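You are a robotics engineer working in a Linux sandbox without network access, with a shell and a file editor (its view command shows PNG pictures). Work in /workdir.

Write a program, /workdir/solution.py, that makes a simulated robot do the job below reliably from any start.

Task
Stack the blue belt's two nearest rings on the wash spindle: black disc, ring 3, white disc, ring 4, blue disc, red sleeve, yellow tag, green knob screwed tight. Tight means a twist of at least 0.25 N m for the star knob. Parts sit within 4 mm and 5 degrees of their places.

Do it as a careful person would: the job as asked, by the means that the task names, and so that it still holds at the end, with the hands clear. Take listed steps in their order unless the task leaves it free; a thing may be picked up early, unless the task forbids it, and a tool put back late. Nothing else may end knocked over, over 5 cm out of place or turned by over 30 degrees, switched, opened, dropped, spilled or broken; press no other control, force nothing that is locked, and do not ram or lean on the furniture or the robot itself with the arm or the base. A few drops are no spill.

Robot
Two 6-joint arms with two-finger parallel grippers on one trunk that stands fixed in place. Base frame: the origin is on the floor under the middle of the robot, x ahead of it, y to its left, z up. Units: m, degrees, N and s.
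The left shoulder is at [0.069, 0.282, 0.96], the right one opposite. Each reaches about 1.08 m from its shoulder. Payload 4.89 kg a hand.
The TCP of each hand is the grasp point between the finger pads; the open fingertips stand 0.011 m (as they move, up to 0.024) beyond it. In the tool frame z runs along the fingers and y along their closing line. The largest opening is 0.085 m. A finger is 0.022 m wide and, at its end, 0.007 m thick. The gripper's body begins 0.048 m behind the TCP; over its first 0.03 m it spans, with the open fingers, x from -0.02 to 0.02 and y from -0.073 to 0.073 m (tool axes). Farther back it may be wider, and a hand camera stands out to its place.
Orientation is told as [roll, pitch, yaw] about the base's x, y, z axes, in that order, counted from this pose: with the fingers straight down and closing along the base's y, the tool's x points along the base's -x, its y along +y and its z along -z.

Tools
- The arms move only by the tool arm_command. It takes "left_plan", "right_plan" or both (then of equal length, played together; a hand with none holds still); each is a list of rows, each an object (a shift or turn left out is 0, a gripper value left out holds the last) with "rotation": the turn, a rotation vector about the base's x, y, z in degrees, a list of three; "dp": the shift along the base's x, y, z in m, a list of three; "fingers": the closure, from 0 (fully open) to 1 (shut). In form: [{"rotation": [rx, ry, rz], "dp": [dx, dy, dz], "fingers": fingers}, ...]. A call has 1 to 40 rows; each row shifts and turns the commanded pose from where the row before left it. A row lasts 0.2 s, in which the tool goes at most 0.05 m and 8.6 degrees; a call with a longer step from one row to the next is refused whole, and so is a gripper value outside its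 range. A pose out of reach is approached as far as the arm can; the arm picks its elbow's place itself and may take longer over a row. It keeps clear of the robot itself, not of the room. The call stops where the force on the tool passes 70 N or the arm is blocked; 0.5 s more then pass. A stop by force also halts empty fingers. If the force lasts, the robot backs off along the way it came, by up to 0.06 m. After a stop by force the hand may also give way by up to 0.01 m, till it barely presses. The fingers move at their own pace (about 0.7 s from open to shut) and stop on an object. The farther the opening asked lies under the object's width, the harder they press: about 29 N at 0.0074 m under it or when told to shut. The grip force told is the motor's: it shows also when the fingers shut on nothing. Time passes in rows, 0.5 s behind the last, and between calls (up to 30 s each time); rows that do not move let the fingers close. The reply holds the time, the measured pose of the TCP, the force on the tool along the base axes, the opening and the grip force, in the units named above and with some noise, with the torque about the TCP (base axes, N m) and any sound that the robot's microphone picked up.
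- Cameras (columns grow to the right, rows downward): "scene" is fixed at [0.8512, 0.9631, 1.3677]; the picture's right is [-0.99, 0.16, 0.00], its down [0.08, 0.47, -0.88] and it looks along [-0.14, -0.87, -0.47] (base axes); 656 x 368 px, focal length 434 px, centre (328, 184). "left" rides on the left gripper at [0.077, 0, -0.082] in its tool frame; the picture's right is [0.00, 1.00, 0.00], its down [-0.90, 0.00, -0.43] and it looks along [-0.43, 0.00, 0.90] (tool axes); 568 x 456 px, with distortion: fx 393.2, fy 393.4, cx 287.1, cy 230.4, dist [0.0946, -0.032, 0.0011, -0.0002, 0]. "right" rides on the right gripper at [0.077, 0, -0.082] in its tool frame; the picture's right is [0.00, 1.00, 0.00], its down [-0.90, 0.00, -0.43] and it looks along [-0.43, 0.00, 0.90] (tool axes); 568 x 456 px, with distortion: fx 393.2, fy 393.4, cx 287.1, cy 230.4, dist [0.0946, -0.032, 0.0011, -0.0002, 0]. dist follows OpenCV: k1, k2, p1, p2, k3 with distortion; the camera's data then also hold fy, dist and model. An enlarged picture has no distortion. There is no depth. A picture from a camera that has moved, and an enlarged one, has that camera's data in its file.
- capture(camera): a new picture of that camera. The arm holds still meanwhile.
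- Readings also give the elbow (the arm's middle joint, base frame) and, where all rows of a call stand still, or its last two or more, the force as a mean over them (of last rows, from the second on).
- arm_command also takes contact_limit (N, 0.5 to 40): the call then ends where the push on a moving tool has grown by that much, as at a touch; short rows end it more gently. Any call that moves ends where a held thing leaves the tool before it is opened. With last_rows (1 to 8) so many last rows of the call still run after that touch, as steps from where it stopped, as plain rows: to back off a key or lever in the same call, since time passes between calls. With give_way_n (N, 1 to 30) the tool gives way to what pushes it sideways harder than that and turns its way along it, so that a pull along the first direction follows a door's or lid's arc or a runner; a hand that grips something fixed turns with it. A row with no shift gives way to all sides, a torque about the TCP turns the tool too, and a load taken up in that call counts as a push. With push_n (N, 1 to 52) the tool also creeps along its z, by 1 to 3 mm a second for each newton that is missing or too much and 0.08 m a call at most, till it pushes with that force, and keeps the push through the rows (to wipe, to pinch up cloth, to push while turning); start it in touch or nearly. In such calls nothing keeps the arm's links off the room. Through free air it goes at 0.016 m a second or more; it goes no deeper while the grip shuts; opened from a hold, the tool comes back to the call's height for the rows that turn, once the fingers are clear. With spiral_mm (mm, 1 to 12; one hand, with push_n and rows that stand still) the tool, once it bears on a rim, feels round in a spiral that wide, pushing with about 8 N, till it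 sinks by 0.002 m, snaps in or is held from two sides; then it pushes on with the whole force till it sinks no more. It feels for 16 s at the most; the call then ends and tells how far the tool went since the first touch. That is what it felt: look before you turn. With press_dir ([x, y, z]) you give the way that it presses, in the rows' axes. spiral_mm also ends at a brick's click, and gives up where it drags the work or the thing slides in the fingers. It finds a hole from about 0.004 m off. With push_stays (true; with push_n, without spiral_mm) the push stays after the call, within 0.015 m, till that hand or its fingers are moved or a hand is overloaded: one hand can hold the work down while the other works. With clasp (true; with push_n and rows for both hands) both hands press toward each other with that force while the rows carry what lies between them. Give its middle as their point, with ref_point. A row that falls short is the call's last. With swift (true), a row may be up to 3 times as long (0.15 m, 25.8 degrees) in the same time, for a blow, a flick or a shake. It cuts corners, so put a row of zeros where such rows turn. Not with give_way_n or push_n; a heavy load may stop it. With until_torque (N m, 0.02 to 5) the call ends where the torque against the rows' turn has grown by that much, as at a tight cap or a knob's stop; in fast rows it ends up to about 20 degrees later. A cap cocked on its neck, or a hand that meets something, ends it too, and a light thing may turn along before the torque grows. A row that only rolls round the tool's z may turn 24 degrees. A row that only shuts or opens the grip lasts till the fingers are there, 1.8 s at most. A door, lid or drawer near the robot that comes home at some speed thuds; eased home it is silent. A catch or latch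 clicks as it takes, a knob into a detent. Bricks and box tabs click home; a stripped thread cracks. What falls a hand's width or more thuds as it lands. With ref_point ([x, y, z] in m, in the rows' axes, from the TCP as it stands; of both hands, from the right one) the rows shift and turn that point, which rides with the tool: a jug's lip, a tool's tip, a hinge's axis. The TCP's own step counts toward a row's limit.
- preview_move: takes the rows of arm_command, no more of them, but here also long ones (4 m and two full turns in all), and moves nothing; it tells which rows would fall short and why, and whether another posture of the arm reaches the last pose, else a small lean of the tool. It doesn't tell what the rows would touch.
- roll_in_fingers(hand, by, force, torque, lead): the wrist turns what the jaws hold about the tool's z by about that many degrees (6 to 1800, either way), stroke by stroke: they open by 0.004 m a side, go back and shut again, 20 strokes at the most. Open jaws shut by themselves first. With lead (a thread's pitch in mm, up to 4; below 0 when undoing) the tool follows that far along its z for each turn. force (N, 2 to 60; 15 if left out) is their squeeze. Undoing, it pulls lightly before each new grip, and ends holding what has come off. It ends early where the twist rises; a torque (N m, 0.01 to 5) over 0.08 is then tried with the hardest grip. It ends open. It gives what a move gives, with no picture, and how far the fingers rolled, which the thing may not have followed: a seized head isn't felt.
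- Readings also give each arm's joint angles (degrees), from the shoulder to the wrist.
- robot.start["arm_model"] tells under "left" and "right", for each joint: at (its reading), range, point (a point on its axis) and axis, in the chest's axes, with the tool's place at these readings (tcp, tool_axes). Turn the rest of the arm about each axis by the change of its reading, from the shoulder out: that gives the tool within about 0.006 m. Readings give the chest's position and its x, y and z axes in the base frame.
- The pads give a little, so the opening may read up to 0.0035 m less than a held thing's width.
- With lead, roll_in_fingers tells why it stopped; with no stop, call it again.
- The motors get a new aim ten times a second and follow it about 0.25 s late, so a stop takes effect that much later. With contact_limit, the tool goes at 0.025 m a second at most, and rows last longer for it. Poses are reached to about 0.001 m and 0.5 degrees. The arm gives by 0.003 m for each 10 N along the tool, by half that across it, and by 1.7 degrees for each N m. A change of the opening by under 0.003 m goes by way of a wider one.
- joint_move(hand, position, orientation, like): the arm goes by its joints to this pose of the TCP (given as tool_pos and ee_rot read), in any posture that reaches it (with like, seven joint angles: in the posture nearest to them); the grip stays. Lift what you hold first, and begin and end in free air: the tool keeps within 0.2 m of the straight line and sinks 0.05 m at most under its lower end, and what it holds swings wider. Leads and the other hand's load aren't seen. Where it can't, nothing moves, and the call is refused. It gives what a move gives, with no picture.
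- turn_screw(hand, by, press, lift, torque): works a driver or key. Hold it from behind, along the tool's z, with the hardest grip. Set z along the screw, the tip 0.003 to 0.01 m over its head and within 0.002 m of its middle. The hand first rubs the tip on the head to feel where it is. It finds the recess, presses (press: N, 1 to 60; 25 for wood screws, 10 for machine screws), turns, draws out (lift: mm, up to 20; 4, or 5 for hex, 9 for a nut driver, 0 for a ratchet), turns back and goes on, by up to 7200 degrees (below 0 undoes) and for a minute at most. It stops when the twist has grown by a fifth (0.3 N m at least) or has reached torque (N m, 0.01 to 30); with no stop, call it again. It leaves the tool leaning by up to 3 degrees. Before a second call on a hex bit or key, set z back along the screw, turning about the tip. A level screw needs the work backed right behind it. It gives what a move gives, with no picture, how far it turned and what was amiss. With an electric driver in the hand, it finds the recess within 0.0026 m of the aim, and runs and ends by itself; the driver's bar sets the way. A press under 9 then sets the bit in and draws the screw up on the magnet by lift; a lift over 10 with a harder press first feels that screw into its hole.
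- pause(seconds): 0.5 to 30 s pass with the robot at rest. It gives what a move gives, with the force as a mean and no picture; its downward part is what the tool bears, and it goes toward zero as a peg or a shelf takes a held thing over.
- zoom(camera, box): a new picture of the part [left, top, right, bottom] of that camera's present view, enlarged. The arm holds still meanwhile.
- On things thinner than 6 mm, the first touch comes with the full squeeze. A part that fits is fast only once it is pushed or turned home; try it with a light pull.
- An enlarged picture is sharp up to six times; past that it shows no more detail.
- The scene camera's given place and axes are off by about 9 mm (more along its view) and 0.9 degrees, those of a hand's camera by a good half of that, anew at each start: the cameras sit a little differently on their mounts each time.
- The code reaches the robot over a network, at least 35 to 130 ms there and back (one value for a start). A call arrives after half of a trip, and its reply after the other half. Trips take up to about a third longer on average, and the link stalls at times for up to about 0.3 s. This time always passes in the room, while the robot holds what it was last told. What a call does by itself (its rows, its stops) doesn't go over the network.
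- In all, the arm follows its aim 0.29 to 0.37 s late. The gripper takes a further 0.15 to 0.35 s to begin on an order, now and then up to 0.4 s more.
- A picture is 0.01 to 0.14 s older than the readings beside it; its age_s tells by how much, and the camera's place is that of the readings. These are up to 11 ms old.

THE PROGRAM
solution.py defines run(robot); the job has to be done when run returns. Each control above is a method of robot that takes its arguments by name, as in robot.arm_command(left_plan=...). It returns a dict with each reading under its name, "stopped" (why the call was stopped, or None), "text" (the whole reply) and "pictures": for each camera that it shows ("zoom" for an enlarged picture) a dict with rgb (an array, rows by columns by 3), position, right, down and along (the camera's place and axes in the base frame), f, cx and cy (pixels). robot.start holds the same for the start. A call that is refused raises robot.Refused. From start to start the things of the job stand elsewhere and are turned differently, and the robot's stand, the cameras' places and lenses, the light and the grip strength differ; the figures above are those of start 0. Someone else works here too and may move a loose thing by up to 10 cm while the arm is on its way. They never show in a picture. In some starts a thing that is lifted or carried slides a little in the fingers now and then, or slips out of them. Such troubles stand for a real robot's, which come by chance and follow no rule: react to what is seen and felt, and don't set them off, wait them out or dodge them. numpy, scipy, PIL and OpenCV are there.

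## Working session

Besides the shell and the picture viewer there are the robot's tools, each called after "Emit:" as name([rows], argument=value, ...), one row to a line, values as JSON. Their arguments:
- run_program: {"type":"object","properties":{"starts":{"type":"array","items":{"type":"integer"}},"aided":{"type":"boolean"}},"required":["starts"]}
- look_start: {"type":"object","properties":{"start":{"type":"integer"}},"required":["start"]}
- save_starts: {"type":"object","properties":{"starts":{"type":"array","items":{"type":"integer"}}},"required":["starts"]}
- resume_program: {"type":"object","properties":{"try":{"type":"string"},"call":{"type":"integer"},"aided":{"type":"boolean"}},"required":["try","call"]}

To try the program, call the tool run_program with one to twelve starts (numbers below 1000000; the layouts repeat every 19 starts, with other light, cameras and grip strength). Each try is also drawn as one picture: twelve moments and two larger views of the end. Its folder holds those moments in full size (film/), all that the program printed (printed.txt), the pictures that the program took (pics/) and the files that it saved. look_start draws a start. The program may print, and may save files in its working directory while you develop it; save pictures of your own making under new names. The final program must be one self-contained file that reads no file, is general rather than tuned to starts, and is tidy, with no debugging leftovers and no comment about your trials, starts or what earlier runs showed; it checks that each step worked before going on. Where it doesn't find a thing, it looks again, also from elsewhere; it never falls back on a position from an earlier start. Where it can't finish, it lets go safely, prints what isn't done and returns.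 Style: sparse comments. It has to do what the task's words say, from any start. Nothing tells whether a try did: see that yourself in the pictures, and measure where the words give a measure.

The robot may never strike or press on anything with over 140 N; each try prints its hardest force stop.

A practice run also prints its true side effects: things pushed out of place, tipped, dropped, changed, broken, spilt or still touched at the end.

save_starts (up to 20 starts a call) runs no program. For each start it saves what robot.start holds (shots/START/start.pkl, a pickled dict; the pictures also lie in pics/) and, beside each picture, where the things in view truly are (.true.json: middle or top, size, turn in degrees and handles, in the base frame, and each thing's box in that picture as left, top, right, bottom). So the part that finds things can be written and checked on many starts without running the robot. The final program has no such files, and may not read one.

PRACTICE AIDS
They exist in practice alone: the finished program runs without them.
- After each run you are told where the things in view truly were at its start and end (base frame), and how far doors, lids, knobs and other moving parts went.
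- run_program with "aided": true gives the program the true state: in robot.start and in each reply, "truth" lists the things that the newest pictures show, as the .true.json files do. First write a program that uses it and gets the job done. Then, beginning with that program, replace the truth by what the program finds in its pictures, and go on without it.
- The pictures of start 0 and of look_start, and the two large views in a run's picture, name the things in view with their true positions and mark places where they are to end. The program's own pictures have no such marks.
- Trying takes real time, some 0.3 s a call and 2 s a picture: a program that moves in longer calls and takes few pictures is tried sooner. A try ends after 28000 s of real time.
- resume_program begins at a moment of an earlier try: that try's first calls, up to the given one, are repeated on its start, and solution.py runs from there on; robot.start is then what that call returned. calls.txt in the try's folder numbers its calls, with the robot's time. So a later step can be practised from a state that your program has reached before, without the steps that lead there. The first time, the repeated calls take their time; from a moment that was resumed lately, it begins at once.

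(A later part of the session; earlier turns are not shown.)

View /tmp/g.png

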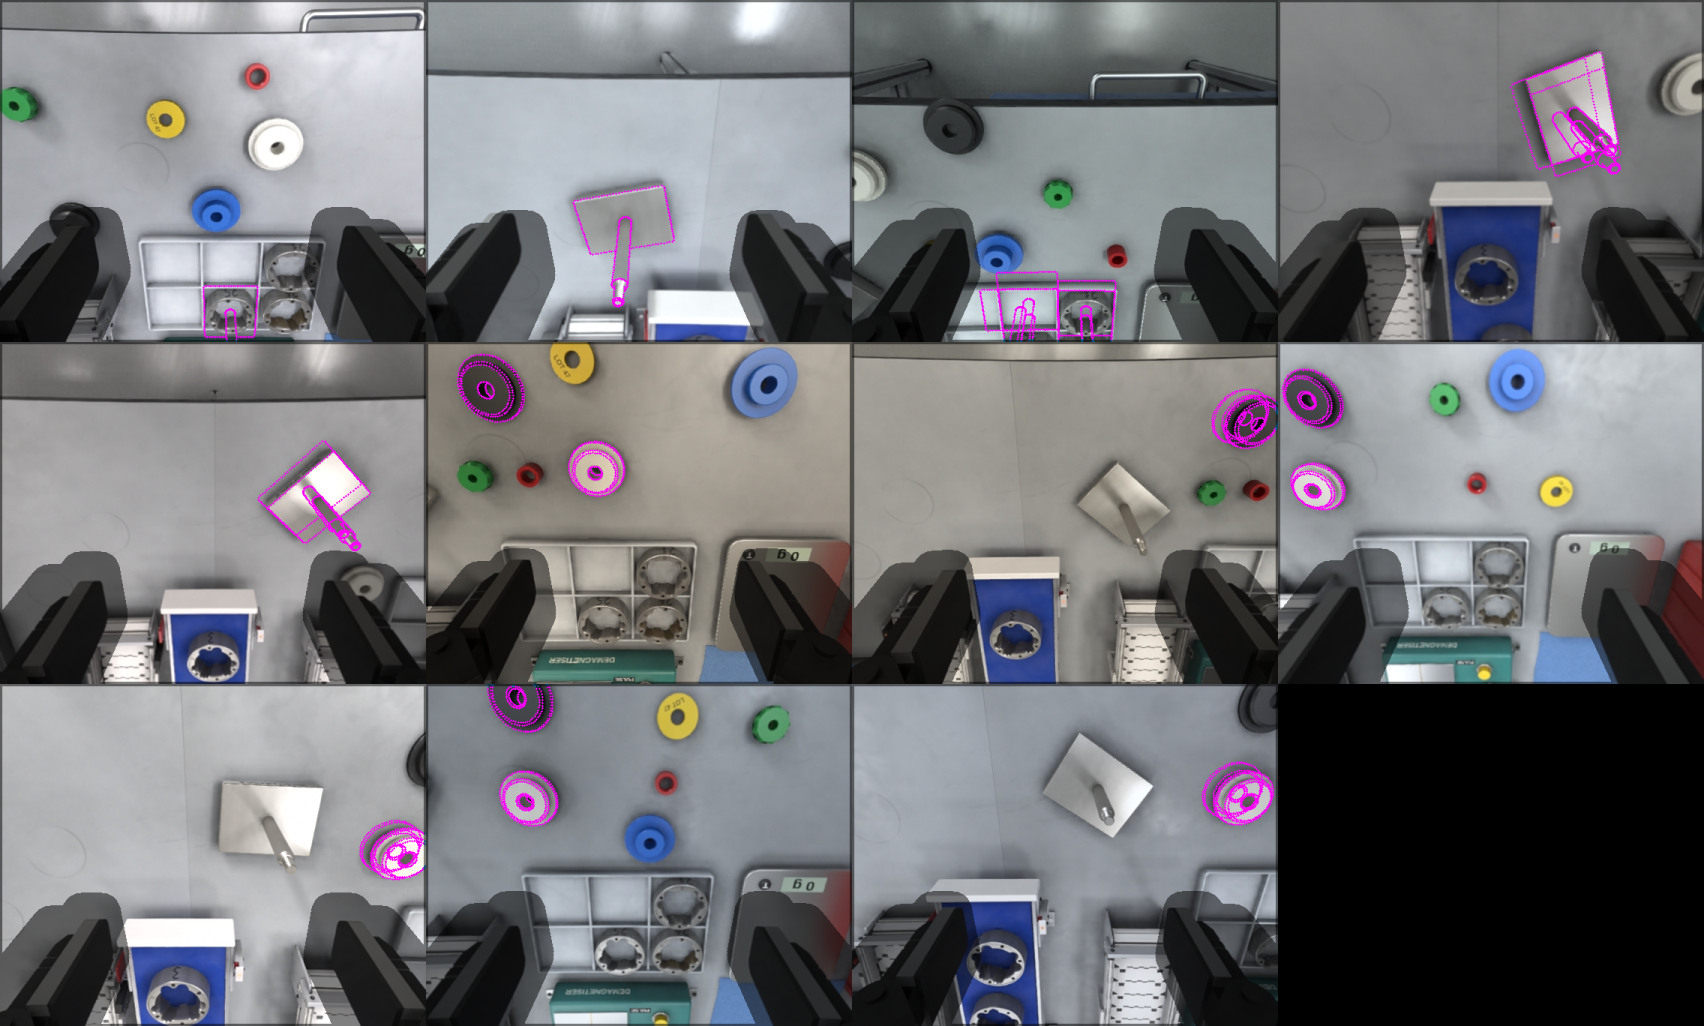

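```bash
cd /workdir; ls -la . src dev runs; cat src/a_shapes.py
```

```text
.:
total 56
drwxr-xr-x  8 agent agent  4096 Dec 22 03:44 .
drwxr-xr-x 22 root  root   4096 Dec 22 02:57 ..
drwxr-xr-x  2 agent agent  4096 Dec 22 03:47 dev
-rw-r--r--  1 agent agent 12572 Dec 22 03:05 layouts.txt
drwxr-xr-x  2 agent agent  4096 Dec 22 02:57 pics
drwxr-xr-x  9 agent agent  4096 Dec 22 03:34 runs
drwxr-xr-x 21 agent agent  4096 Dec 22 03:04 shots
-rw-r--r--  1 agent agent  4689 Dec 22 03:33 solution.py
drwxr-xr-x  2 agent agent  4096 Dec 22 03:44 src
drwxr-xr-x  3 agent agent  4096 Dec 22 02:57 start0

dev:
total 68
drwxr-xr-x 2 agent agent 4096 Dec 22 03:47 .
drwxr-xr-x 8 agent agent 4096 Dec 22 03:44 ..
-rw-r--r-- 1 agent agent 1763 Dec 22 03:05 base.py
-rw-r--r-- 1 agent agent 5786 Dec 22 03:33 collect.py
-rw-r--r-- 1 agent agent 1776 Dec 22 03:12 gripview.py
-rw-r--r-- 1 agent agent 3404 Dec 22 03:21 kin.py
-rw-r--r-- 1 agent agent  674 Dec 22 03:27 m1.py
-rw-r--r-- 1 agent agent 2208 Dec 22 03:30 m2.py
-rw-r--r-- 1 agent agent  614 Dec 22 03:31 m3.py
-rw-r--r-- 1 agent agent 2921 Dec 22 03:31 m4.py
-rw-r--r-- 1 agent agent  995 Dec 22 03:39 m5.py
-rw-r--r-- 1 agent agent  406 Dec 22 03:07 mont.py
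-rw-r--r-- 1 agent agent  965 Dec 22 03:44 off.py
-rw-r--r-- 1 agent agent 1361 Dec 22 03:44 t1.py
-rw-r--r-- 1 agent agent 1130 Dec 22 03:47 t2.py
-rw-r--r-- 1 agent agent 1834 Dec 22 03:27 vis0.py

runs:
total 36
drwxr-xr-x 9 agent agent 4096 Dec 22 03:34 .
drwxr-xr-x 8 agent agent 4096 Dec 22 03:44 ..
drwxr-xr-x 4 agent agent 4096 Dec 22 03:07 002_start0
drwxr-xr-x 4 agent agent 4096 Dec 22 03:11 003_start8
drwxr-xr-x 4 agent agent 4096 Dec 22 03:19 004_start8
drwxr-xr-x 4 agent agent 4096 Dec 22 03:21 005_start8
drwxr-xr-x 4 agent agent 4096 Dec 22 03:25 006_start8
drwxr-xr-x 4 agent agent 4096 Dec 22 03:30 007_start2
drwxr-xr-x 4 agent agent 4096 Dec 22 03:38 008_start1

src:
total 28
drwxr-xr-x 2 agent agent  4096 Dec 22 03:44 .
drwxr-xr-x 8 agent agent  4096 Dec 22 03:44 ..
-rw-r--r-- 1 agent agent  7296 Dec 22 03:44 a_shapes.py
-rw-r--r-- 1 agent agent 10332 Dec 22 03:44 b_vision.py
"""Stacks discs, rings, sleeve and tag on the wash spindle and screws the star knob tight."""
from functools import lru_cache
from itertools import product

import cv2
import numpy as np
from scipy.optimize import least_squares
from scipy.spatial import Delaunay
from scipy.spatial.transform import Rotation

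MM = 0.001
UP = np.array([0.0, 0.0, 1.0])
FINGERS_DOWN = np.diag([-1.0, 1.0, -1.0])
FULL_OPENING = 0.085
USUAL_BENCH_HEIGHT = 0.8
BELT_HEIGHT = 80 * MM
SPINDLE_HEIGHT = 149 * MM
PLATE = np.array([59.7, 44.7, 19.3]) * MM


class Retry(Exception):
    """A step failed in a way that another attempt may mend."""


class GiveUp(Exception):
    """The job cannot be finished."""


def unit(v):
    return v / np.linalg.norm(v, axis=-1, keepdims=True)


def turn(rotvec):
    return Rotation.from_rotvec(rotvec).as_matrix()


def rotvec(matrix):
    return Rotation.from_matrix(matrix).as_rotvec()


def spin(degrees):
    c, s = np.cos(np.radians(degrees)), np.sin(np.radians(degrees))
    return np.array([[c, -s, 0], [s, c, 0], [0, 0, 1]])


def attitude(yaw, tilt):
    """Tool axes. A positive tilt raises the camera's side; the fingers then point to yaw + 180."""
    return spin(yaw) @ turn([0, np.radians(tilt), 0]) @ FINGERS_DOWN


def apart(a, b):
    return float(np.hypot(a[0] - b[0], a[1] - b[1]))


def slant(axis):
    return float(np.degrees(np.arccos(np.clip(axis[2], -1, 1))))


def circle(radius, z, count):
    a = np.linspace(0, 2 * np.pi, count, endpoint=False)
    return (np.c_[radius * np.cos(a), radius * np.sin(a), np.full(count, z)],
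            np.c_[-np.sin(a), np.cos(a), np.zeros(count)])


def plate_outline(count):
    along = np.linspace(-0.95, 0.95, count)
    points, tangents = [], []
    for axis, side in product((0, 1), (-1, 1)):
        edge = np.tile([side, side, 1.0], (count, 1))
        edge[:, axis] = along
        points.append(edge * PLATE)
        tangents.append(np.tile(np.eye(3)[axis], (count, 1)))
    return np.vstack(points), np.vstack(tangents)


class Shape:
    """A turned part in mm: visible rims (r, z) and solid walls (r, z0, z1, bore)."""

    def __init__(self, rims, walls, colour=None, width=0, finger_height=0, plate=False):
        self.rims, self.walls = np.array(rims) * MM, np.array(walls) * MM
        self.colour, self.plate = colour, plate
        self.width, self.finger_height = width * MM, finger_height * MM
        self.radius, self.height = self.walls[:, 0].max(), self.walls[:, 2].max()

    def hides(self, points, eye):
        ray = eye - points
        rise = np.where(abs(ray[:, 2]) < 1e-6, 1e-6, ray[:, 2])
        nearest = -(points * ray)[:, :2].sum(1) / ((ray[:, :2] ** 2).sum(1) + 1e-12)
        hidden = np.zeros(len(points), bool)
        for radius, low, high, bore in self.walls:
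            ends = (np.array([[low + 0.4 * MM], [high - 0.4 * MM]]) - points[:, 2]) / rise
            t0, t1 = np.maximum(ends.min(0), 0), ends.max(0)
            r0, r1, least = (np.linalg.norm((points + ray * t[:, None])[:, :2], axis=1)
                             for t in (t0, t1, np.clip(nearest, t0, np.maximum(t0, t1))))
            hidden |= (t1 > t0) & (least < radius - 0.5 * MM) & (np.maximum(r0, r1) > bore + 0.5 * MM)
        return hidden

    def edges(self, eye):
        """Points and tangents of the edges seen from eye, in the part's own axes."""
        curves = [circle(r, z, int(24 + r * 1400)) for r, z in self.rims]
        for radius, low, high, _ in self.walls:
            if high - low > 15 * MM and np.hypot(*eye[:2]) > 1.5 * radius:
                z = np.arange(low + 2 * MM, high - MM, 3 * MM)
                for side in (-1, 1):
                    a = np.arctan2(eye[1], eye[0]) + side * np.arccos(radius / np.hypot(*eye[:2]))
                    curves.append((np.outer(z, UP) + [radius * np.cos(a), radius * np.sin(a), 0],
                                   np.tile(UP, (len(z), 1))))
        if self.plate:
            curves.append(plate_outline(30))
        points, tangents = map(np.vstack, zip(*curves))
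        seen = ~self.hides(points, eye)
        return points[seen], tangents[seen]

    def hull(self):
        return np.vstack([circle(r, z, 20)[0] for r, low, high, _ in self.walls for z in (low, high)])


RING = Shape([(40, 25.7), (38, 26), (40, 0.3)], [(40, 0, 26, 29)], "steel", 80, 7)
SHAPES = {
    "black disc": Shape([(8.5, 18), (25.2, 18), (28, 15.2), (35, 6), (35, 0), (8.4, 0)],
                        [(35, 0, 6, 8.4), (28, 6, 15, 8.4), (25, 15, 18, 8.4)], "black", 56, 7.3),
    "ring 3": RING,
    "white disc": Shape([(10.5, 30), (8.4, 28), (25.2, 30), (28, 27.2), (35, 18), (35, 12), (8.4, 2)],
                        [(28, 0, 12, 8.4), (35, 12, 18, 8.4), (28, 18, 27, 8.4), (25, 27, 30, 10.5)],
                        "white", 56, 19.3),
    "ring 4": RING,
    "blue disc": Shape([(8.4, 32), (19.7, 31.4), (35, 18), (35, 12), (20, 18), (8.4, 2)],
                       [(28, 0, 12, 8.4), (35, 12, 18, 8.4), (20, 18, 31.5, 8.4)], "blue", 40, 20),
    "red sleeve": Shape([(10, 20), (8.4, 18.5), (13.9, 20), (13.9, 0), (8.4, 1.5)],
                        [(14, 0, 20, 8.4)], "red", 28, 4),
    "yellow tag": Shape([(8.4, 10), (23.9, 10), (23.9, 0), (8.4, 0)], [(24, 0, 10, 8.4)], "yellow", 48, 1.8),
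    "green knob": Shape([(5.3, 22), (17.4, 22), (19.8, 10)], [(20, 0, 10, 5), (17.4, 10, 22, 5)], "green", 39.5, 5),
}
SEATS = dict(zip(SHAPES, np.array([20, 26, 40, 58, 72, 104, 124, 134]) * MM))
RINGS = ("ring 3", "ring 4")
KNOB = "green knob"
BENCH_PARTS = [name for name in SHAPES if name not in RINGS]


@lru_cache(None)
def spindle_shape(stacked=()):
    rims = [(4, 149), (5, 147.6), (7.9, 127.5), (8, 20)]
    walls = [(7.9, 20, 127.5, 0), (4.9, 127.5, 148, 0)]
    for name in stacked:
        seat = SEATS[name] / MM
        rims += [(r, z + seat) for r, z in SHAPES[name].rims / MM if r > 12]
        walls += [(r, low + seat, high + seat, bore) for r, low, high, bore in SHAPES[name].walls / MM]
    return Shape(rims, walls, plate=True)


def fingertip(opening):
    """How far the fingertips stand beyond the TCP; the linkage carries them forward as they shut."""
    return 0.011 + 0.93 * (np.sqrt(0.057 ** 2 - (opening / 2 - 0.0047) ** 2) - 0.0427)


def finger_boxes(opening):
    y, z = opening / 2, fingertip(opening)
    boxes = [((-0.011, y, z - 0.038), (0.011, y + 0.0075, z)),
             ((-0.011, y + 0.007, z - 0.04), (0.011, y + 0.015, z - 0.007)),
             ((-0.016, y + 0.001, z - 0.058), (0.016, y + 0.031, z - 0.038))]
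    return [np.array(box) * [1, side, 1] for box in boxes for side in (-1, 1)]


@lru_cache(None)
def hand_balls(opening_mm):
    """The hand as balls (x, y, z, radius) in tool axes; the fingers' have no radius."""
    balls = []
    for low, high in finger_boxes(opening_mm * MM):
        balls += [(*p, 0) for p in product(*(np.linspace(a, b, int(abs(b - a) / 0.011) + 2) for a, b in zip(low, high)))]
    balls += [(0, y, z, 0.018) for y in np.linspace(-0.056, 0.056, 9) for z in (-0.064, -0.085)]
    balls += [(-0.042, y, z, 0.015) for y in (-0.008, 0.008) for z in (-0.094, -0.112)]
    balls += [(0.082, 0, -0.1, 0.019), (0.055, 0, -0.116, 0.01), (0, 0, -0.125, 0.042), (0, 0, -0.16, 0.042)]
    balls += [(0, 0, z, 0.05) for z in (-0.2, -0.242, -0.27)]
    return np.array(balls)
```

```bash
cd /workdir; cat src/b_vision.py
```

```text
class View:
    """A hand camera's picture; its pose follows the arm's present estimate of the camera's mount."""

    def __init__(self, picture, arm):
        self.arm, self.rgb = arm, picture["rgb"]
        self.tool_pos, self.tool_rot, self.opening = arm.pos, arm.rot, arm.opening
        self.given_pos = np.array(picture["position"], float)
        self.given_rot = turn(rotvec(np.column_stack([picture[k] for k in ("right", "down", "along")])))
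        self.focal = np.array([picture["f"], picture.get("fy", picture["f"])])
        self.centre = np.array([picture["cx"], picture["cy"]])
        self.distortion = picture.get("dist", np.zeros(5))
        self.image = cv2.GaussianBlur(np.sqrt(self.rgb.astype(np.float32) / 255 + 0.01), (0, 0), 0.7)
        self.mask_fingers()

    def pose(self, mount=None):
        mount = self.arm.mount if mount is None else mount
        return self.given_pos + self.given_rot @ mount[:3], self.given_rot @ turn(mount[3:])

    def project(self, points, mount=None):
        pos, rot = self.pose(mount)
        q = (points - pos) @ rot
        depth = np.maximum(q[..., 2], 0.005)
        x, y = np.clip(q[..., 0] / depth, -1.3, 1.3), np.clip(q[..., 1] / depth, -1.1, 1.1)
        k1, k2, p1, p2, k3 = self.distortion
        r2 = x * x + y * y
        k = 1 + r2 * (k1 + r2 * (k2 + r2 * k3))
        return np.stack([x * k + 2 * p1 * x * y + p2 * (r2 + 2 * x * x),
                         y * k + p1 * (r2 + 2 * y * y) + 2 * p2 * x * y], -1) * self.focal + self.centre

    def mask_fingers(self):
        self.free = np.zeros(self.rgb.shape[:2], np.uint8)
        self.free[3:-3, 3:-3] = 1
        for low, high in finger_boxes(self.opening):
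            corners = np.array(list(product(*zip(low, high))))
            self.mask(self.tool_pos + corners @ self.tool_rot.T, 3 if self.arm.calibrated else 25)

    def mask(self, points, margin):
        outline = cv2.convexHull(self.project(points).round().astype(np.int32))
        cv2.fillConvexPoly(self.free, outline, 0)
        cv2.polylines(self.free, [outline], True, 0, 2 * margin)

    def sample(self, pixels, image=None):
        grid = pixels.astype(np.float32).reshape(len(pixels), -1, 2)
        values = cv2.remap(self.image if image is None else image, grid, None, cv2.INTER_LINEAR)
        return values.reshape(pixels.shape[:-1] + values.shape[2:])

    def sees(self, points):
        return self.sample(self.project(points), self.free) > 0

    def covers(self, shape, pos):
        return self.sees(pos + shape.hull()).mean()

    def pixel_size(self, point):
        pos, rot = self.pose()
        return max((point - pos) @ rot[:, 2], 0.05) / self.focal[0]

    def colour(self, points):
        points = points[self.sees(points)]
        if len(points) < 6:
            return None
        return np.median(self.sample(self.project(points), self.rgb), axis=0) + 4.0

    def flatten(self, centre, half, step):
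        """The level square round centre as if seen from above: pixels to sample and their x, y."""
        offsets = np.arange(-round(half / step), round(half / step) + 1) * step
        x, y = np.meshgrid(centre[0] + offsets, centre[1] + offsets)
        return self.project(np.dstack([x, y, np.full_like(x, centre[2])])), x, y


def edge_field(view, centre, half, step):
    """Edge strength on a level plane as cosine and sine of twice the edge's direction."""
    pixels, x, y = view.flatten(centre, half, step)
    blur = 0.5 * step / view.pixel_size(centre)
    image = cv2.GaussianBlur(view.image, (0, 0), blur) if blur > 0.7 else view.image
    flat = view.sample(pixels, image)
    gx, gy = cv2.Sobel(flat, -1, 1, 0, scale=0.125), cv2.Sobel(flat, -1, 0, 1, scale=0.125)
    power = (gx * gx + gy * gy).sum(2) + 1e-10
    weight = view.sample(pixels, view.free) / (np.sqrt(power) * (np.sqrt(power) + 0.02))
    return ((gx * gx - gy * gy).sum(2) * weight, (2 * gx * gy).sum(2) * weight), x, y


def correlate(field, points, tangents, step):
    reach = int(abs(points[:, :2]).max() / step) + 3
    cells = (points[:, :2] / step).round().astype(int) + reach
    total = 0
    for part, weight in zip(field, (tangents[:, 1] ** 2 - tangents[:, 0] ** 2, -2 * tangents[:, 0] * tangents[:, 1])):
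        kernel = np.zeros((2 * reach + 1,) * 2, np.float32)
        np.add.at(kernel, (cells[:, 1], cells[:, 0]), weight / len(points))
        total = total + cv2.filter2D(part, -1, kernel, borderType=cv2.BORDER_CONSTANT)
    return total


def scan(view, shape, centre, reach, count=1, yaws=range(0, 180, 4)):
    """The best places (score, position, axes) for an upright shape within reach of centre."""
    step = 1.4 * MM if reach > 0.05 else max(0.6 * MM, view.pixel_size(centre))
    if shape.plate:
        field, x, y = edge_field(view, centre + UP * PLATE[2], reach + 0.08, step)
        points, tangents = plate_outline(100)
        score, yaw = np.full(x.shape, -1.0), np.zeros(x.shape)
        for angle in yaws:
            trial = correlate(field, points @ spin(angle).T, tangents @ spin(angle).T, step)
            yaw[trial > score] = angle
            score = np.maximum(score, trial)
    else:
        rims = [(r, z) for r, z in shape.rims if z > 3 * MM]
        score = 0
        for r, z in rims:
            field, x, y = edge_field(view, centre + UP * z, reach + shape.radius + 3 * MM, step)
            score = score + correlate(field, *circle(r, 0, 240), step) / len(rims)
        yaw = np.zeros(x.shape)
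    score[np.maximum(abs(x - centre[0]), abs(y - centre[1])) > reach] = -1
    found = []
    for _ in range(count):
        best = np.unravel_index(score.argmax(), score.shape)
        found.append((score[best], np.array([x[best], y[best], centre[2]]), spin(yaw[best])))
        score[np.hypot(x - x[best], y - y[best]) < 0.02] = -1
    return found


def trace(view, points, tangents, width):
    """For each model point the nearest strong edge across it: pixel, normal, offset and strength."""
    pixels = view.project(points)
    along = unit(view.project(points + 1e-4 * tangents) - pixels + 1e-9)
    normal = along[:, ::-1] * [1, -1]
    offsets = np.arange(-width - 1, width + 1.01, 0.5)
    line = pixels[:, None] + normal[:, None] * offsets[:, None]
    profile = sum(view.sample(line + along[:, None] * k) for k in (-1, 0, 1)) / 3
    slope = np.linalg.norm(profile[:, 2:] - profile[:, :-2], axis=2)
    before, here, after, offsets = slope[:, :-2], slope[:, 1:-1], slope[:, 2:], offsets[2:-2]
    peaks = here * ((here >= before) & (here >= after))
    i = np.argmax(peaks / (peaks + 0.03) * np.exp(-0.5 * (offsets / width) ** 2), axis=1)
    k = np.arange(len(i))
    bend = np.minimum(before[k, i] - 2 * here[k, i] + after[k, i], -1e-6)
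    offset = offsets[i] + 0.25 * np.clip((before[k, i] - after[k, i]) / bend, -1, 1)
    return pixels, normal, offset, peaks[k, i]


class Sight:
    """A fitted pose; support is the share of the expected edges that the picture bears out."""

    def __init__(self, pos, rot, support=0.0):
        self.pos, self.rot, self.support = pos, rot, support


def fit(view, shape, pos, rot, slack, basis=np.eye(3), widths=(3, 2, 2, 1.5, 1.5)):
    """Fits the shape's edges. slack: how far it may shift (mm) along and turn (degrees) about basis."""
    sigma = np.r_[np.array(slack[:3]) * MM, np.radians(slack[3:])] + 1e-7
    origin = pos + rot[:, 2] * (0 if shape.plate else shape.height / 2)
    delta = np.zeros(6)

    def posed(d):
        twist = turn(basis @ d[3:])
        return origin + basis @ d[:3] + twist @ (pos - origin), twist @ rot

    for width in widths:
        p, r = posed(delta)
        local, tangents = shape.edges((view.pose()[0] - p) @ r)
        seen = view.sees(p + local @ r.T)
        if seen.sum() < 30:
            return Sight(pos, rot)
        local, tangents = local[seen], tangents[seen]
        pixels, normal, offset, strength = trace(view, p + local @ r.T, tangents @ r.T, width)
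        moved = [posed(delta + 1e-5 * e) for e in np.eye(6)]
        jacobian = np.column_stack([((view.project(q + local @ s.T) - pixels) * normal).sum(1) for q, s in moved]) / 1e-5
        change = np.zeros(6)
        for _ in range(4):
            weight = strength / (strength + 0.02) / (1 + ((offset - jacobian @ change) / (0.3 * width)) ** 2) ** 2
            change = np.linalg.solve(jacobian.T * weight @ jacobian + np.diag(sigma ** -2),
                                     jacobian.T @ (weight * offset) - delta / sigma ** 2)
        delta += change
    tolerance = max(0.7, 0.35 * MM / view.pixel_size(pos))
    borne = (abs(offset - jacobian @ change) < tolerance) & (strength > 0.012)
    return Sight(*posed(delta), borne.sum() / max(len(borne), 0.5 * len(seen)))


def colour_name(rgb):
    hue, saturation, _ = cv2.cvtColor(np.float32([[rgb / rgb.max()]]), cv2.COLOR_RGB2HSV)[0, 0]
    if saturation < 0.24:
        return "grey"
    return "red" if hue < 25 or hue > 320 else "yellow" if hue < 85 else "green" if hue < 175 else "blue"


def colour_matches(view, shape, sight):
    radius, _, top, bore = shape.walls[-1]
    face = view.colour(sight.pos + circle((radius + bore) / 2 + MM, top, 40)[0] @ sight.rot.T)
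    around = view.colour(np.vstack([sight.pos + circle(shape.radius + d, 0, 40)[0] for d in (0.012, 0.022)]))
    if face is None or around is None:
        return False
    if shape.colour in ("black", "white"):
        return colour_name(face / around) == "grey" and (face.sum() > around.sum()) == (shape.colour == "white")
    if shape.colour == "steel":
        return colour_name(face) in ("grey", "blue", "yellow") and face.min() > 0.55 * face.max()
    return colour_name(face / around if colour_name(around) == "grey" else face) == shape.colour


def find(view, shape, centre, reach, yaws=range(0, 180, 4)):
    """All upright things of this shape within reach of centre, the best first."""
    height = 0.3 if view.arm.calibrated else 10
    slack = (5, 5, height, 0, 0, 3 if shape.plate else 0)
    sights = []
    for score, pos, rot in scan(view, shape, centre, reach, 5 if reach > 0.05 else 1, yaws):
        if score > 0.1:
            sight = fit(view, shape, pos, rot, slack)
            if sight.support > 0.45 and (shape.plate or colour_matches(view, shape, sight)):
                sights.append(sight)
    return sorted(sights, key=lambda s: -s.support)
```

```bash
cd /workdir; cat dev/kin.py; cat dev/off.py; cat dev/t2.py; cat dev/collect.py; cat dev/m2.py
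```

```text
import numpy as np, cv2, pickle, time
from scipy.spatial.transform import Rotation as Rot
DOWN=np.diag([-1.,1,-1])
def rmat(rpy): return Rot.from_euler('xyz',rpy,degrees=True).as_matrix()@DOWN
def ori(yaw,tilt): return rmat([0,tilt,yaw])
def unit(v): return v/np.linalg.norm(v)
class Arm:
    def __init__(s,robot,h):
        s.r=robot; s.h=h; s.last=robot.start
        m=robot.start['arm_model'][h]; P=np.array(m['point'])+robot.start['chest position']; A=np.array(m['axis'])
        s.base=np.array([P[0,0],P[0,1],P[1,2]]); v=A[1]
        flat=lambda d: np.linalg.norm(d-v*(d@v))
        s.l1,s.l2,s.l3=flat(P[3]-P[1]),flat(P[4]-P[3]),abs((P[6]-P[5])@A[5])
        s.off=(P[6]-s.base)@v; s.lt=abs((np.array(m['tcp'])-m['point'][5])@A[6])
        s.yaw=0.
    def ik(s,p,R):
        w2=p-s.lt*R[:,2]; d=w2-s.base
        a=np.arctan2(d[1],d[0])-np.arcsin(s.off/np.hypot(d[0],d[1]))
        u=np.array([np.cos(a),np.sin(a),0]); v=np.array([-u[1],u[0],0])
        n=unit(np.cross(R[:,2],v)); w1=d-s.l3*n; r,z=w1@u,w1[2]; L=np.hypot(r,z)
        c=(L*L-s.l1**2-s.l2**2)/(2*s.l1*s.l2)
        j3=np.arccos(np.clip(c,-1,1)); j2=np.arctan2(r,z)-np.arctan2(s.l2*np.sin(j3),s.l1+s.l2*np.cos(j3))
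        j4=j2+j3+np.arctan2(n[2],n@u); j5=np.arccos(R[:,2]@v); j6=np.arctan2(np.cross(-n,R[:,0])@R[:,2],-n@R[:,0])
        return np.degrees([a,j2,j3,j4,j5,j6]).round(1),s.l1+s.l2-L
    @property
    def p(s): return np.array(s.last[s.h+'_tool_pos'])
    @property
    def R(s): return rmat(s.last[s.h+'_ee_rot'])
    def send(s,rows,tag='',**k):
        s.last=s.r.arm_command(**{s.h+'_plan':rows},**k); s.show(tag); return s.last
    def show(s,t=''):
        l=s.last;h=s.h
        extra=[x[:150] for x in l['text'].split('\n') if not x.startswith(('left_','right_','chest','time','right joints allow','left joints allow'))]
        print(t,'t',l['time'],l[h+'_tool_pos'],l[h+'_ee_rot'],'F',l[h+'_force'],'T',l[h+'_wrist_torque'],'op',l[h+'_opening'],l[h+'_finger_force'],extra or '')
    def go(s,p,yaw,tilt,step=.035,fingers=None,still=0,**k):
        p0,R0=s.p,s.R; y0=s.last[s.h+'_ee_rot'][2]; y0+=360*round((s.yaw-y0)/360); t0=s.last[s.h+'_ee_rot'][1]
        p=np.array(p,float); n=int(max(1,np.ceil(np.linalg.norm(p-p0)/step),np.ceil(np.hypot(yaw-y0,tilt-t0)/7.5)))
        rows=[];Rp=R0
        for i in range(1,n+1):
            Rn=ori(y0+(yaw-y0)*i/n,t0+(tilt-t0)*i/n)
            rows.append({'dp':((p-p0)/n).tolist(),'rotation':Rot.from_matrix(Rn@Rp.T).as_rotvec(degrees=True).tolist()}); Rp=Rn
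        if fingers is not None: rows[0]['fingers']=fingers
        rows+=[{}]*0+[{'dp':[0,0,0]}]*still
        s.yaw=yaw
        for i in range(0,len(rows),40): s.send(rows[i:i+40],'go %s %.1f %.1f |'%(p.round(4),yaw,tilt),**k)
    def fine(s,p,yaw,tilt,n=2):
        for _ in range(n):
            if np.linalg.norm(s.p-p)<.0007 and Rot.from_matrix(s.R@ori(yaw,tilt).T).magnitude()<.01: break
            s.go(p,yaw,tilt)
    def grip(s,f): s.send([{'fingers':f}],'grip %.2f'%f)
    def wait(s,t=.5): s.last=s.r.pause(seconds=t); s.show('pause')
def project(pic,P):
    d=np.array(P)-pic['position']; x=d@pic['right']/(d@pic['along']); y=d@pic['down']/(d@pic['along'])
    if 'dist' in pic:
        k1,k2,p1,p2,k3=pic['dist']; r2=x*x+y*y; k=1+k1*r2+k2*r2*r2
        x,y=x*k+2*p1*x*y+p2*(r2+2*x*x),y*k+p1*(r2+2*y*y)+2*p2*x*y
    return np.array([pic['cx']+pic['f']*x,pic['cy']+pic.get('fy',pic['f'])*y])
import sys,glob,pickle,json,time
for f in sorted(glob.glob('/workdir/src/[a-y]_*.py')): exec(compile(open(f).read(),f,'exec'))
class FakeArm:
    def __init__(s,pos,rot,opening=.085,mount=None,side=''): s.pos,s.rot,s.opening=pos,rot,opening; s.mount=np.zeros(6) if mount is None else mount; s.calibrated=mount is not None; s.side=side
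def rmat(rpy): return Rotation.from_euler('xyz',rpy,degrees=True).as_matrix()@FINGERS_DOWN
TN={'black disc':'black disc','white disc':'white disc','blue disc':'blue disc','red sleeve':'red sleeve','yellow tag':'yellow lot tag','green knob':'star knob','spindle':'wash spindle'}
def draw(view,shape,s,im=None,sc=2):
    if im is None: im=cv2.resize(view.rgb,None,fx=sc,fy=sc,interpolation=cv2.INTER_CUBIC)
    P,T=shape.edges((view.pose()[0]-s.pos)@s.rot); P=s.pos+P@s.rot.T
    for (u,v),ok in zip(view.project(P),view.sees(P)): cv2.circle(im,(int((u+.5)*sc),int((v+.5)*sc)),1,(255,0,255) if ok else (0,160,255),-1)
    return im
exec(open('/workdir/dev/off.py').read())
ims=[]
for s,n in ((10,'spindle'),(3,'spindle'),(9,'spindle'),(7,'spindle'),(12,'black disc'),(11,'white disc'),(13,'white disc')):
    d=pickle.load(open(f'shots/{s}/start.pkl','rb')); th=json.load(open(f'shots/{s}/pics/000_scene.true.json'))['things']
    for h in('left','right'):
        v=View(d['pictures'][h],FakeArm(np.array(d[h+'_tool_pos']),rmat(d[h+'_ee_rot'])))
        c=np.r_[v.tool_pos[:2]+[.1,0],.8]
        sh=spindle_shape() if n=='spindle' else SHAPES[n]; T=np.array([x['centre'] for x in th if x['name']==TN[n]][0]); T[2]=.8
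        im=None
        for sc,pos,rot in scan(v,sh,c,.3,5):
            g=fit(v,sh,pos,rot,(5,5,10,0,0,3 if sh.plate else 0))
            if g.support>.5 or apart(g.pos,T)<.025:
                print(s,h,n,round(float(sc),2),round(g.support,2),((g.pos-T)*1e3).round(1)); im=draw(v,sh,g,im,1)
        if im is not None: im[v.free==0]//=2; ims.append(cv2.resize(im,(426,342),interpolation=cv2.INTER_AREA))
while len(ims)%4: ims.append(ims[0]*0)
cv2.imwrite('/tmp/g.png',np.vstack([np.hstack(ims[i:i+4]) for i in range(0,len(ims),4)])[...,::-1])
import numpy as np, cv2, pickle, time
from scipy.spatial.transform import Rotation as Rot
DOWN=np.diag([-1.,1,-1])
def rmat(rpy): return Rot.from_euler('xyz',rpy,degrees=True).as_matrix()@DOWN
def ori(yaw,tilt): return rmat([0,tilt,yaw])
def unit(v): return v/np.linalg.norm(v)
class Arm:
    def __init__(s,robot,h):
        s.r=robot; s.h=h; s.last=robot.start
        m=robot.start['arm_model'][h]; P=np.array(m['point'])+robot.start['chest position']; A=np.array(m['axis'])
        s.base=np.array([P[0,0],P[0,1],P[1,2]]); v=A[1]
        flat=lambda d: np.linalg.norm(d-v*(d@v))
        s.l1,s.l2,s.l3=flat(P[3]-P[1]),flat(P[4]-P[3]),abs((P[6]-P[5])@A[5])
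        s.off=(P[6]-s.base)@v; s.lt=abs((np.array(m['tcp'])-m['point'][5])@A[6])
        s.yaw=0.
    def ik(s,p,R):
        w2=p-s.lt*R[:,2]; d=w2-s.base
        a=np.arctan2(d[1],d[0])-np.arcsin(s.off/np.hypot(d[0],d[1]))
        u=np.array([np.cos(a),np.sin(a),0]); v=np.array([-u[1],u[0],0])
        n=unit(np.cross(R[:,2],v)); w1=d-s.l3*n; r,z=w1@u,w1[2]; L=np.hypot(r,z)
        c=(L*L-s.l1**2-s.l2**2)/(2*s.l1*s.l2)
        j3=np.arccos(np.clip(c,-1,1)); j2=np.arctan2(r,z)-np.arctan2(s.l2*np.sin(j3),s.l1+s.l2*np.cos(j3))
        j4=j2+j3+np.arctan2(n[2],n@u); j5=np.arccos(R[:,2]@v); j6=np.arctan2(np.cross(-n,R[:,0])@R[:,2],-n@R[:,0])
        return np.degrees([a,j2,j3,j4,j5,j6]).round(1),s.l1+s.l2-L
    @property
    def p(s): return np.array(s.last[s.h+'_tool_pos'])
    @property
    def R(s): return rmat(s.last[s.h+'_ee_rot'])
    def send(s,rows,tag='',**k):
        s.last=s.r.arm_command(**{s.h+'_plan':rows},**k); s.show(tag); return s.last
    def show(s,t=''):
        l=s.last;h=s.h
        extra=[x[:150] for x in l['text'].split('\n') if not x.startswith(('left_','right_','chest','time','right joints allow','left joints allow'))]
        print(t,'t',l['time'],l[h+'_tool_pos'],l[h+'_ee_rot'],'F',l[h+'_force'],'T',l[h+'_wrist_torque'],'op',l[h+'_opening'],l[h+'_finger_force'],extra or '')
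    def go(s,p,yaw,tilt,step=.035,fingers=None,still=0,**k):
        p0,R0=s.p,s.R; y0=s.last[s.h+'_ee_rot'][2]; y0+=360*round((s.yaw-y0)/360); t0=s.last[s.h+'_ee_rot'][1]
        p=np.array(p,float); n=int(max(1,np.ceil(np.linalg.norm(p-p0)/step),np.ceil(np.hypot(yaw-y0,tilt-t0)/7.5)))
        rows=[];Rp=R0
        for i in range(1,n+1):
            Rn=ori(y0+(yaw-y0)*i/n,t0+(tilt-t0)*i/n)
            rows.append({'dp':((p-p0)/n).tolist(),'rotation':Rot.from_matrix(Rn@Rp.T).as_rotvec(degrees=True).tolist()}); Rp=Rn
        if fingers is not None: rows[0]['fingers']=fingers
        rows+=[{}]*0+[{'dp':[0,0,0]}]*still
        s.yaw=yaw
        for i in range(0,len(rows),40): s.send(rows[i:i+40],'go %s %.1f %.1f |'%(p.round(4),yaw,tilt),**k)
    def fine(s,p,yaw,tilt,n=2):
        for _ in range(n):
            if np.linalg.norm(s.p-p)<.0007 and Rot.from_matrix(s.R@ori(yaw,tilt).T).magnitude()<.01: break
            s.go(p,yaw,tilt)
    def grip(s,f): s.send([{'fingers':f}],'grip %.2f'%f)
    def wait(s,t=.5): s.last=s.r.pause(seconds=t); s.show('pause')
def project(pic,P):
    d=np.array(P)-pic['position']; x=d@pic['right']/(d@pic['along']); y=d@pic['down']/(d@pic['along'])
    if 'dist' in pic:
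        k1,k2,p1,p2,k3=pic['dist']; r2=x*x+y*y; k=1+k1*r2+k2*r2*r2
        x,y=x*k+2*p1*x*y+p2*(r2+2*x*x),y*k+p1*(r2+2*y*y)+2*p2*x*y
    return np.array([pic['cx']+pic['f']*x,pic['cy']+pic.get('fy',pic['f'])*y])
def run(robot):
    L,Rr=Arm(robot,'left'),Arm(robot,'right')
    for a in(L,Rr): a.show=lambda t='':None
    th=robot.start['truth']; g=lambda n:[np.array(x['centre']) for x in th if x['name']==n]
    out=[]
    def shot(a,tag,zs=()):
        pic=robot.capture(camera=a.h)['pictures'][a.h]; out.append((tag,a.h,pic,a.p,a.R))
        for nm,P,r in zs:
            u,v=project(pic,P); half=r*393/np.linalg.norm(P-pic['position'])
            if half*.8<u<568-half*.8 and half*.8<v<456-half*.8:
                z=robot.zoom(camera=a.h,box=[max(0,int(u-half*1.25)),max(0,int(v-half)),min(568,int(u+half*1.25)),min(456,int(v+half))])['pictures']['zoom']; out.append(('z:'+nm,a.h,z,a.p,a.R))
    names=('black disc','white disc','blue disc','red sleeve','yellow lot tag','star knob')
    P={n:g(n)[0] for n in names}; S=g('wash spindle')[0]
    rings=sorted([c for c in g('steel ring') if c[2]>.85],key=lambda c:c[0])
    detail=abs(S[0]-.717)<.002
    L.go([.55,.42,1.18],0,15); Rr.go([.55,-.1,1.18],0,15); shot(L,'survey'); shot(Rr,'survey')
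    Rr.go([.55,-.36,1.18],0,15); shot(Rr,'survey'); Rr.go([.74,-.28,1.14],0,0); shot(Rr,'belt',[('ring%d'%i,c,.055) for i,c in enumerate(rings)])
    Rr.go([.35,-.62,1.2],0,0); L.go([.55,.16,1.18],0,15); shot(L,'survey')
    def views(a,C,zs,sg):
        for yaw,tilt in ((0,40),(70*sg,10),(115*sg,45),(-90*sg,20),(-130*sg,45)) if not detail else ((0,30),(0,-20),(70*sg,10),(115*sg,45),(-90*sg,0),(-130*sg,45)):
            R=ori(yaw,tilt); al=R@[-.43,0,.903]; o=R@[.077,0,-.082]
            p=C-al*(C[2]-1.0-o[2])/al[2]-o
            for k in range(12):
                j,m=a.ik(p,R)
                if m>.015: break
                p[:2]-=unit(p[:2]-a.base[:2])*.015
            if abs(j[5])>170 or m<.015 or np.linalg.norm(p[:2]-a.base[:2])<.3: print('skip',a.h,yaw,tilt,j,m); continue
            a.go(p,yaw,tilt,step=.045); shot(a,'cal',zs)
    C=np.mean(list(P.values()),0)
    views(L,C,[(n,P[n],.045 if 'disc' in n else .032) for n in names] if detail else (),1)
    L.go([.35,.62,1.2],0,0)
    near=min(P.values(),key=lambda c:np.linalg.norm(c-S)); C=(near+S)/2; C[2]=.82
    views(Rr,C,[('spindle',S,.1),('tip',np.array([S[0],S[1],.935]),.03),('ring0',rings[0],.05),('black disc',P['black disc'],.045),('white disc',P['white disc'],.045)] if detail else (),-1)
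    pickle.dump((out,th,robot.start['pictures']),open('data.pkl','wb'))
import sys; sys.path.insert(0,'dev')
from vis0 import *
D,th,sp=pickle.load(open('runs/007_start2/data.pkl','rb'))
M={'left':np.zeros(6),'right':np.zeros(6)}
tops={'black disc':(.018,[.0085,.0255]),'white disc':(.030,[.0105,.0255]),'blue disc':(.032,[.0085,.018]),'red sleeve':(.02,[.014]),'yellow lot tag':(.01,[.0085,.024]),'star knob':(.022,[.0052])}
pos={x['name']:np.array(x['centre'][:2]) for x in th}
obs=[]
def score(v,P,T,off):
    uv=v.project(P[None]+off[:,None]); t=v.project(P+1e-4*T)-v.project(P); t/=np.linalg.norm(t,axis=1,keepdims=True); n=np.c_[t[:,1],-t[:,0]]
    g=np.linalg.norm(v.sample(uv+n*1.5)-v.sample(uv-n*1.5),axis=2); return (g/(g+.03)).mean(1)
for t,h,pic,p,R in D:
    n=t[2:]
    if n in tops:
        v=View(pic,M[h]); z,rs=tops[n]; P,T=map(np.vstack,zip(*[circle(r,z) for r in rs])); c=np.r_[pos[n],.8]
        g=np.arange(-.013,.013,.0003); off=np.stack(np.meshgrid(g,g,[0]),-1).reshape(-1,3); s=score(v,P+c,T,off); c=c+off[s.argmax()]
        obs.append([n,h,v,c])
names=list(tops)
def unpack(x):
    return {'left':x[:6],'right':x[6:12]},{n:x[12+5*i:17+5*i] for i,n in enumerate(names)}
x=np.r_[np.zeros(12),np.concatenate([np.r_[pos[n],.8+tops[n][0],tops[n][1][0],tops[n][1][-1]] for n in names])]; x0=x.copy()
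for it in range(4):
    m,q=unpack(x); E=[]
    for n,h,v,c in obs:
        M[h][:]=m[h] if it else 0
        for k in range(len(tops[n][1])):
            P,T=circle(q[n][3+k],0); uv,nn,g=find_edges(v,P+(q[n][:3] if it else c+[0,0,tops[n][0]]),T,6 if it<2 else 3); E.append((n,h,v,k,uv,nn))
    def res(x):
        m,q=unpack(x); return np.concatenate([((v.project(circle(q[n][3+k],0)[0]+q[n][:3],m[h])-uv)*nn).sum(1) for n,h,v,k,uv,nn in E]+[(x-x0)*10])
    r=least_squares(res,x,loss='cauchy',f_scale=3 if it==0 else .7,x_scale=1e-3); x=r.x; print(np.median(abs(r.fun)))
m,q=unpack(x); print({h:(m[h]*1e3).round(1) for h in m})
for n in names: print(n,((q[n][:2]-pos[n])*1e3).round(2),((q[n][2]-.8)*1e3).round(2),(q[n][3:]*1e3).round(2))
k=0
for n,h,v,kk,uv,nn in E:
    d=r.fun[k:k+72]; k+=72
    if n in('black disc','yellow lot tag') and kk==0: print(n,h,np.linalg.lstsq(nn,d,rcond=None)[0].round(2),v.f[0])
pickle.dump((m,q),open('/tmp/cal2.pkl','wb'))
```

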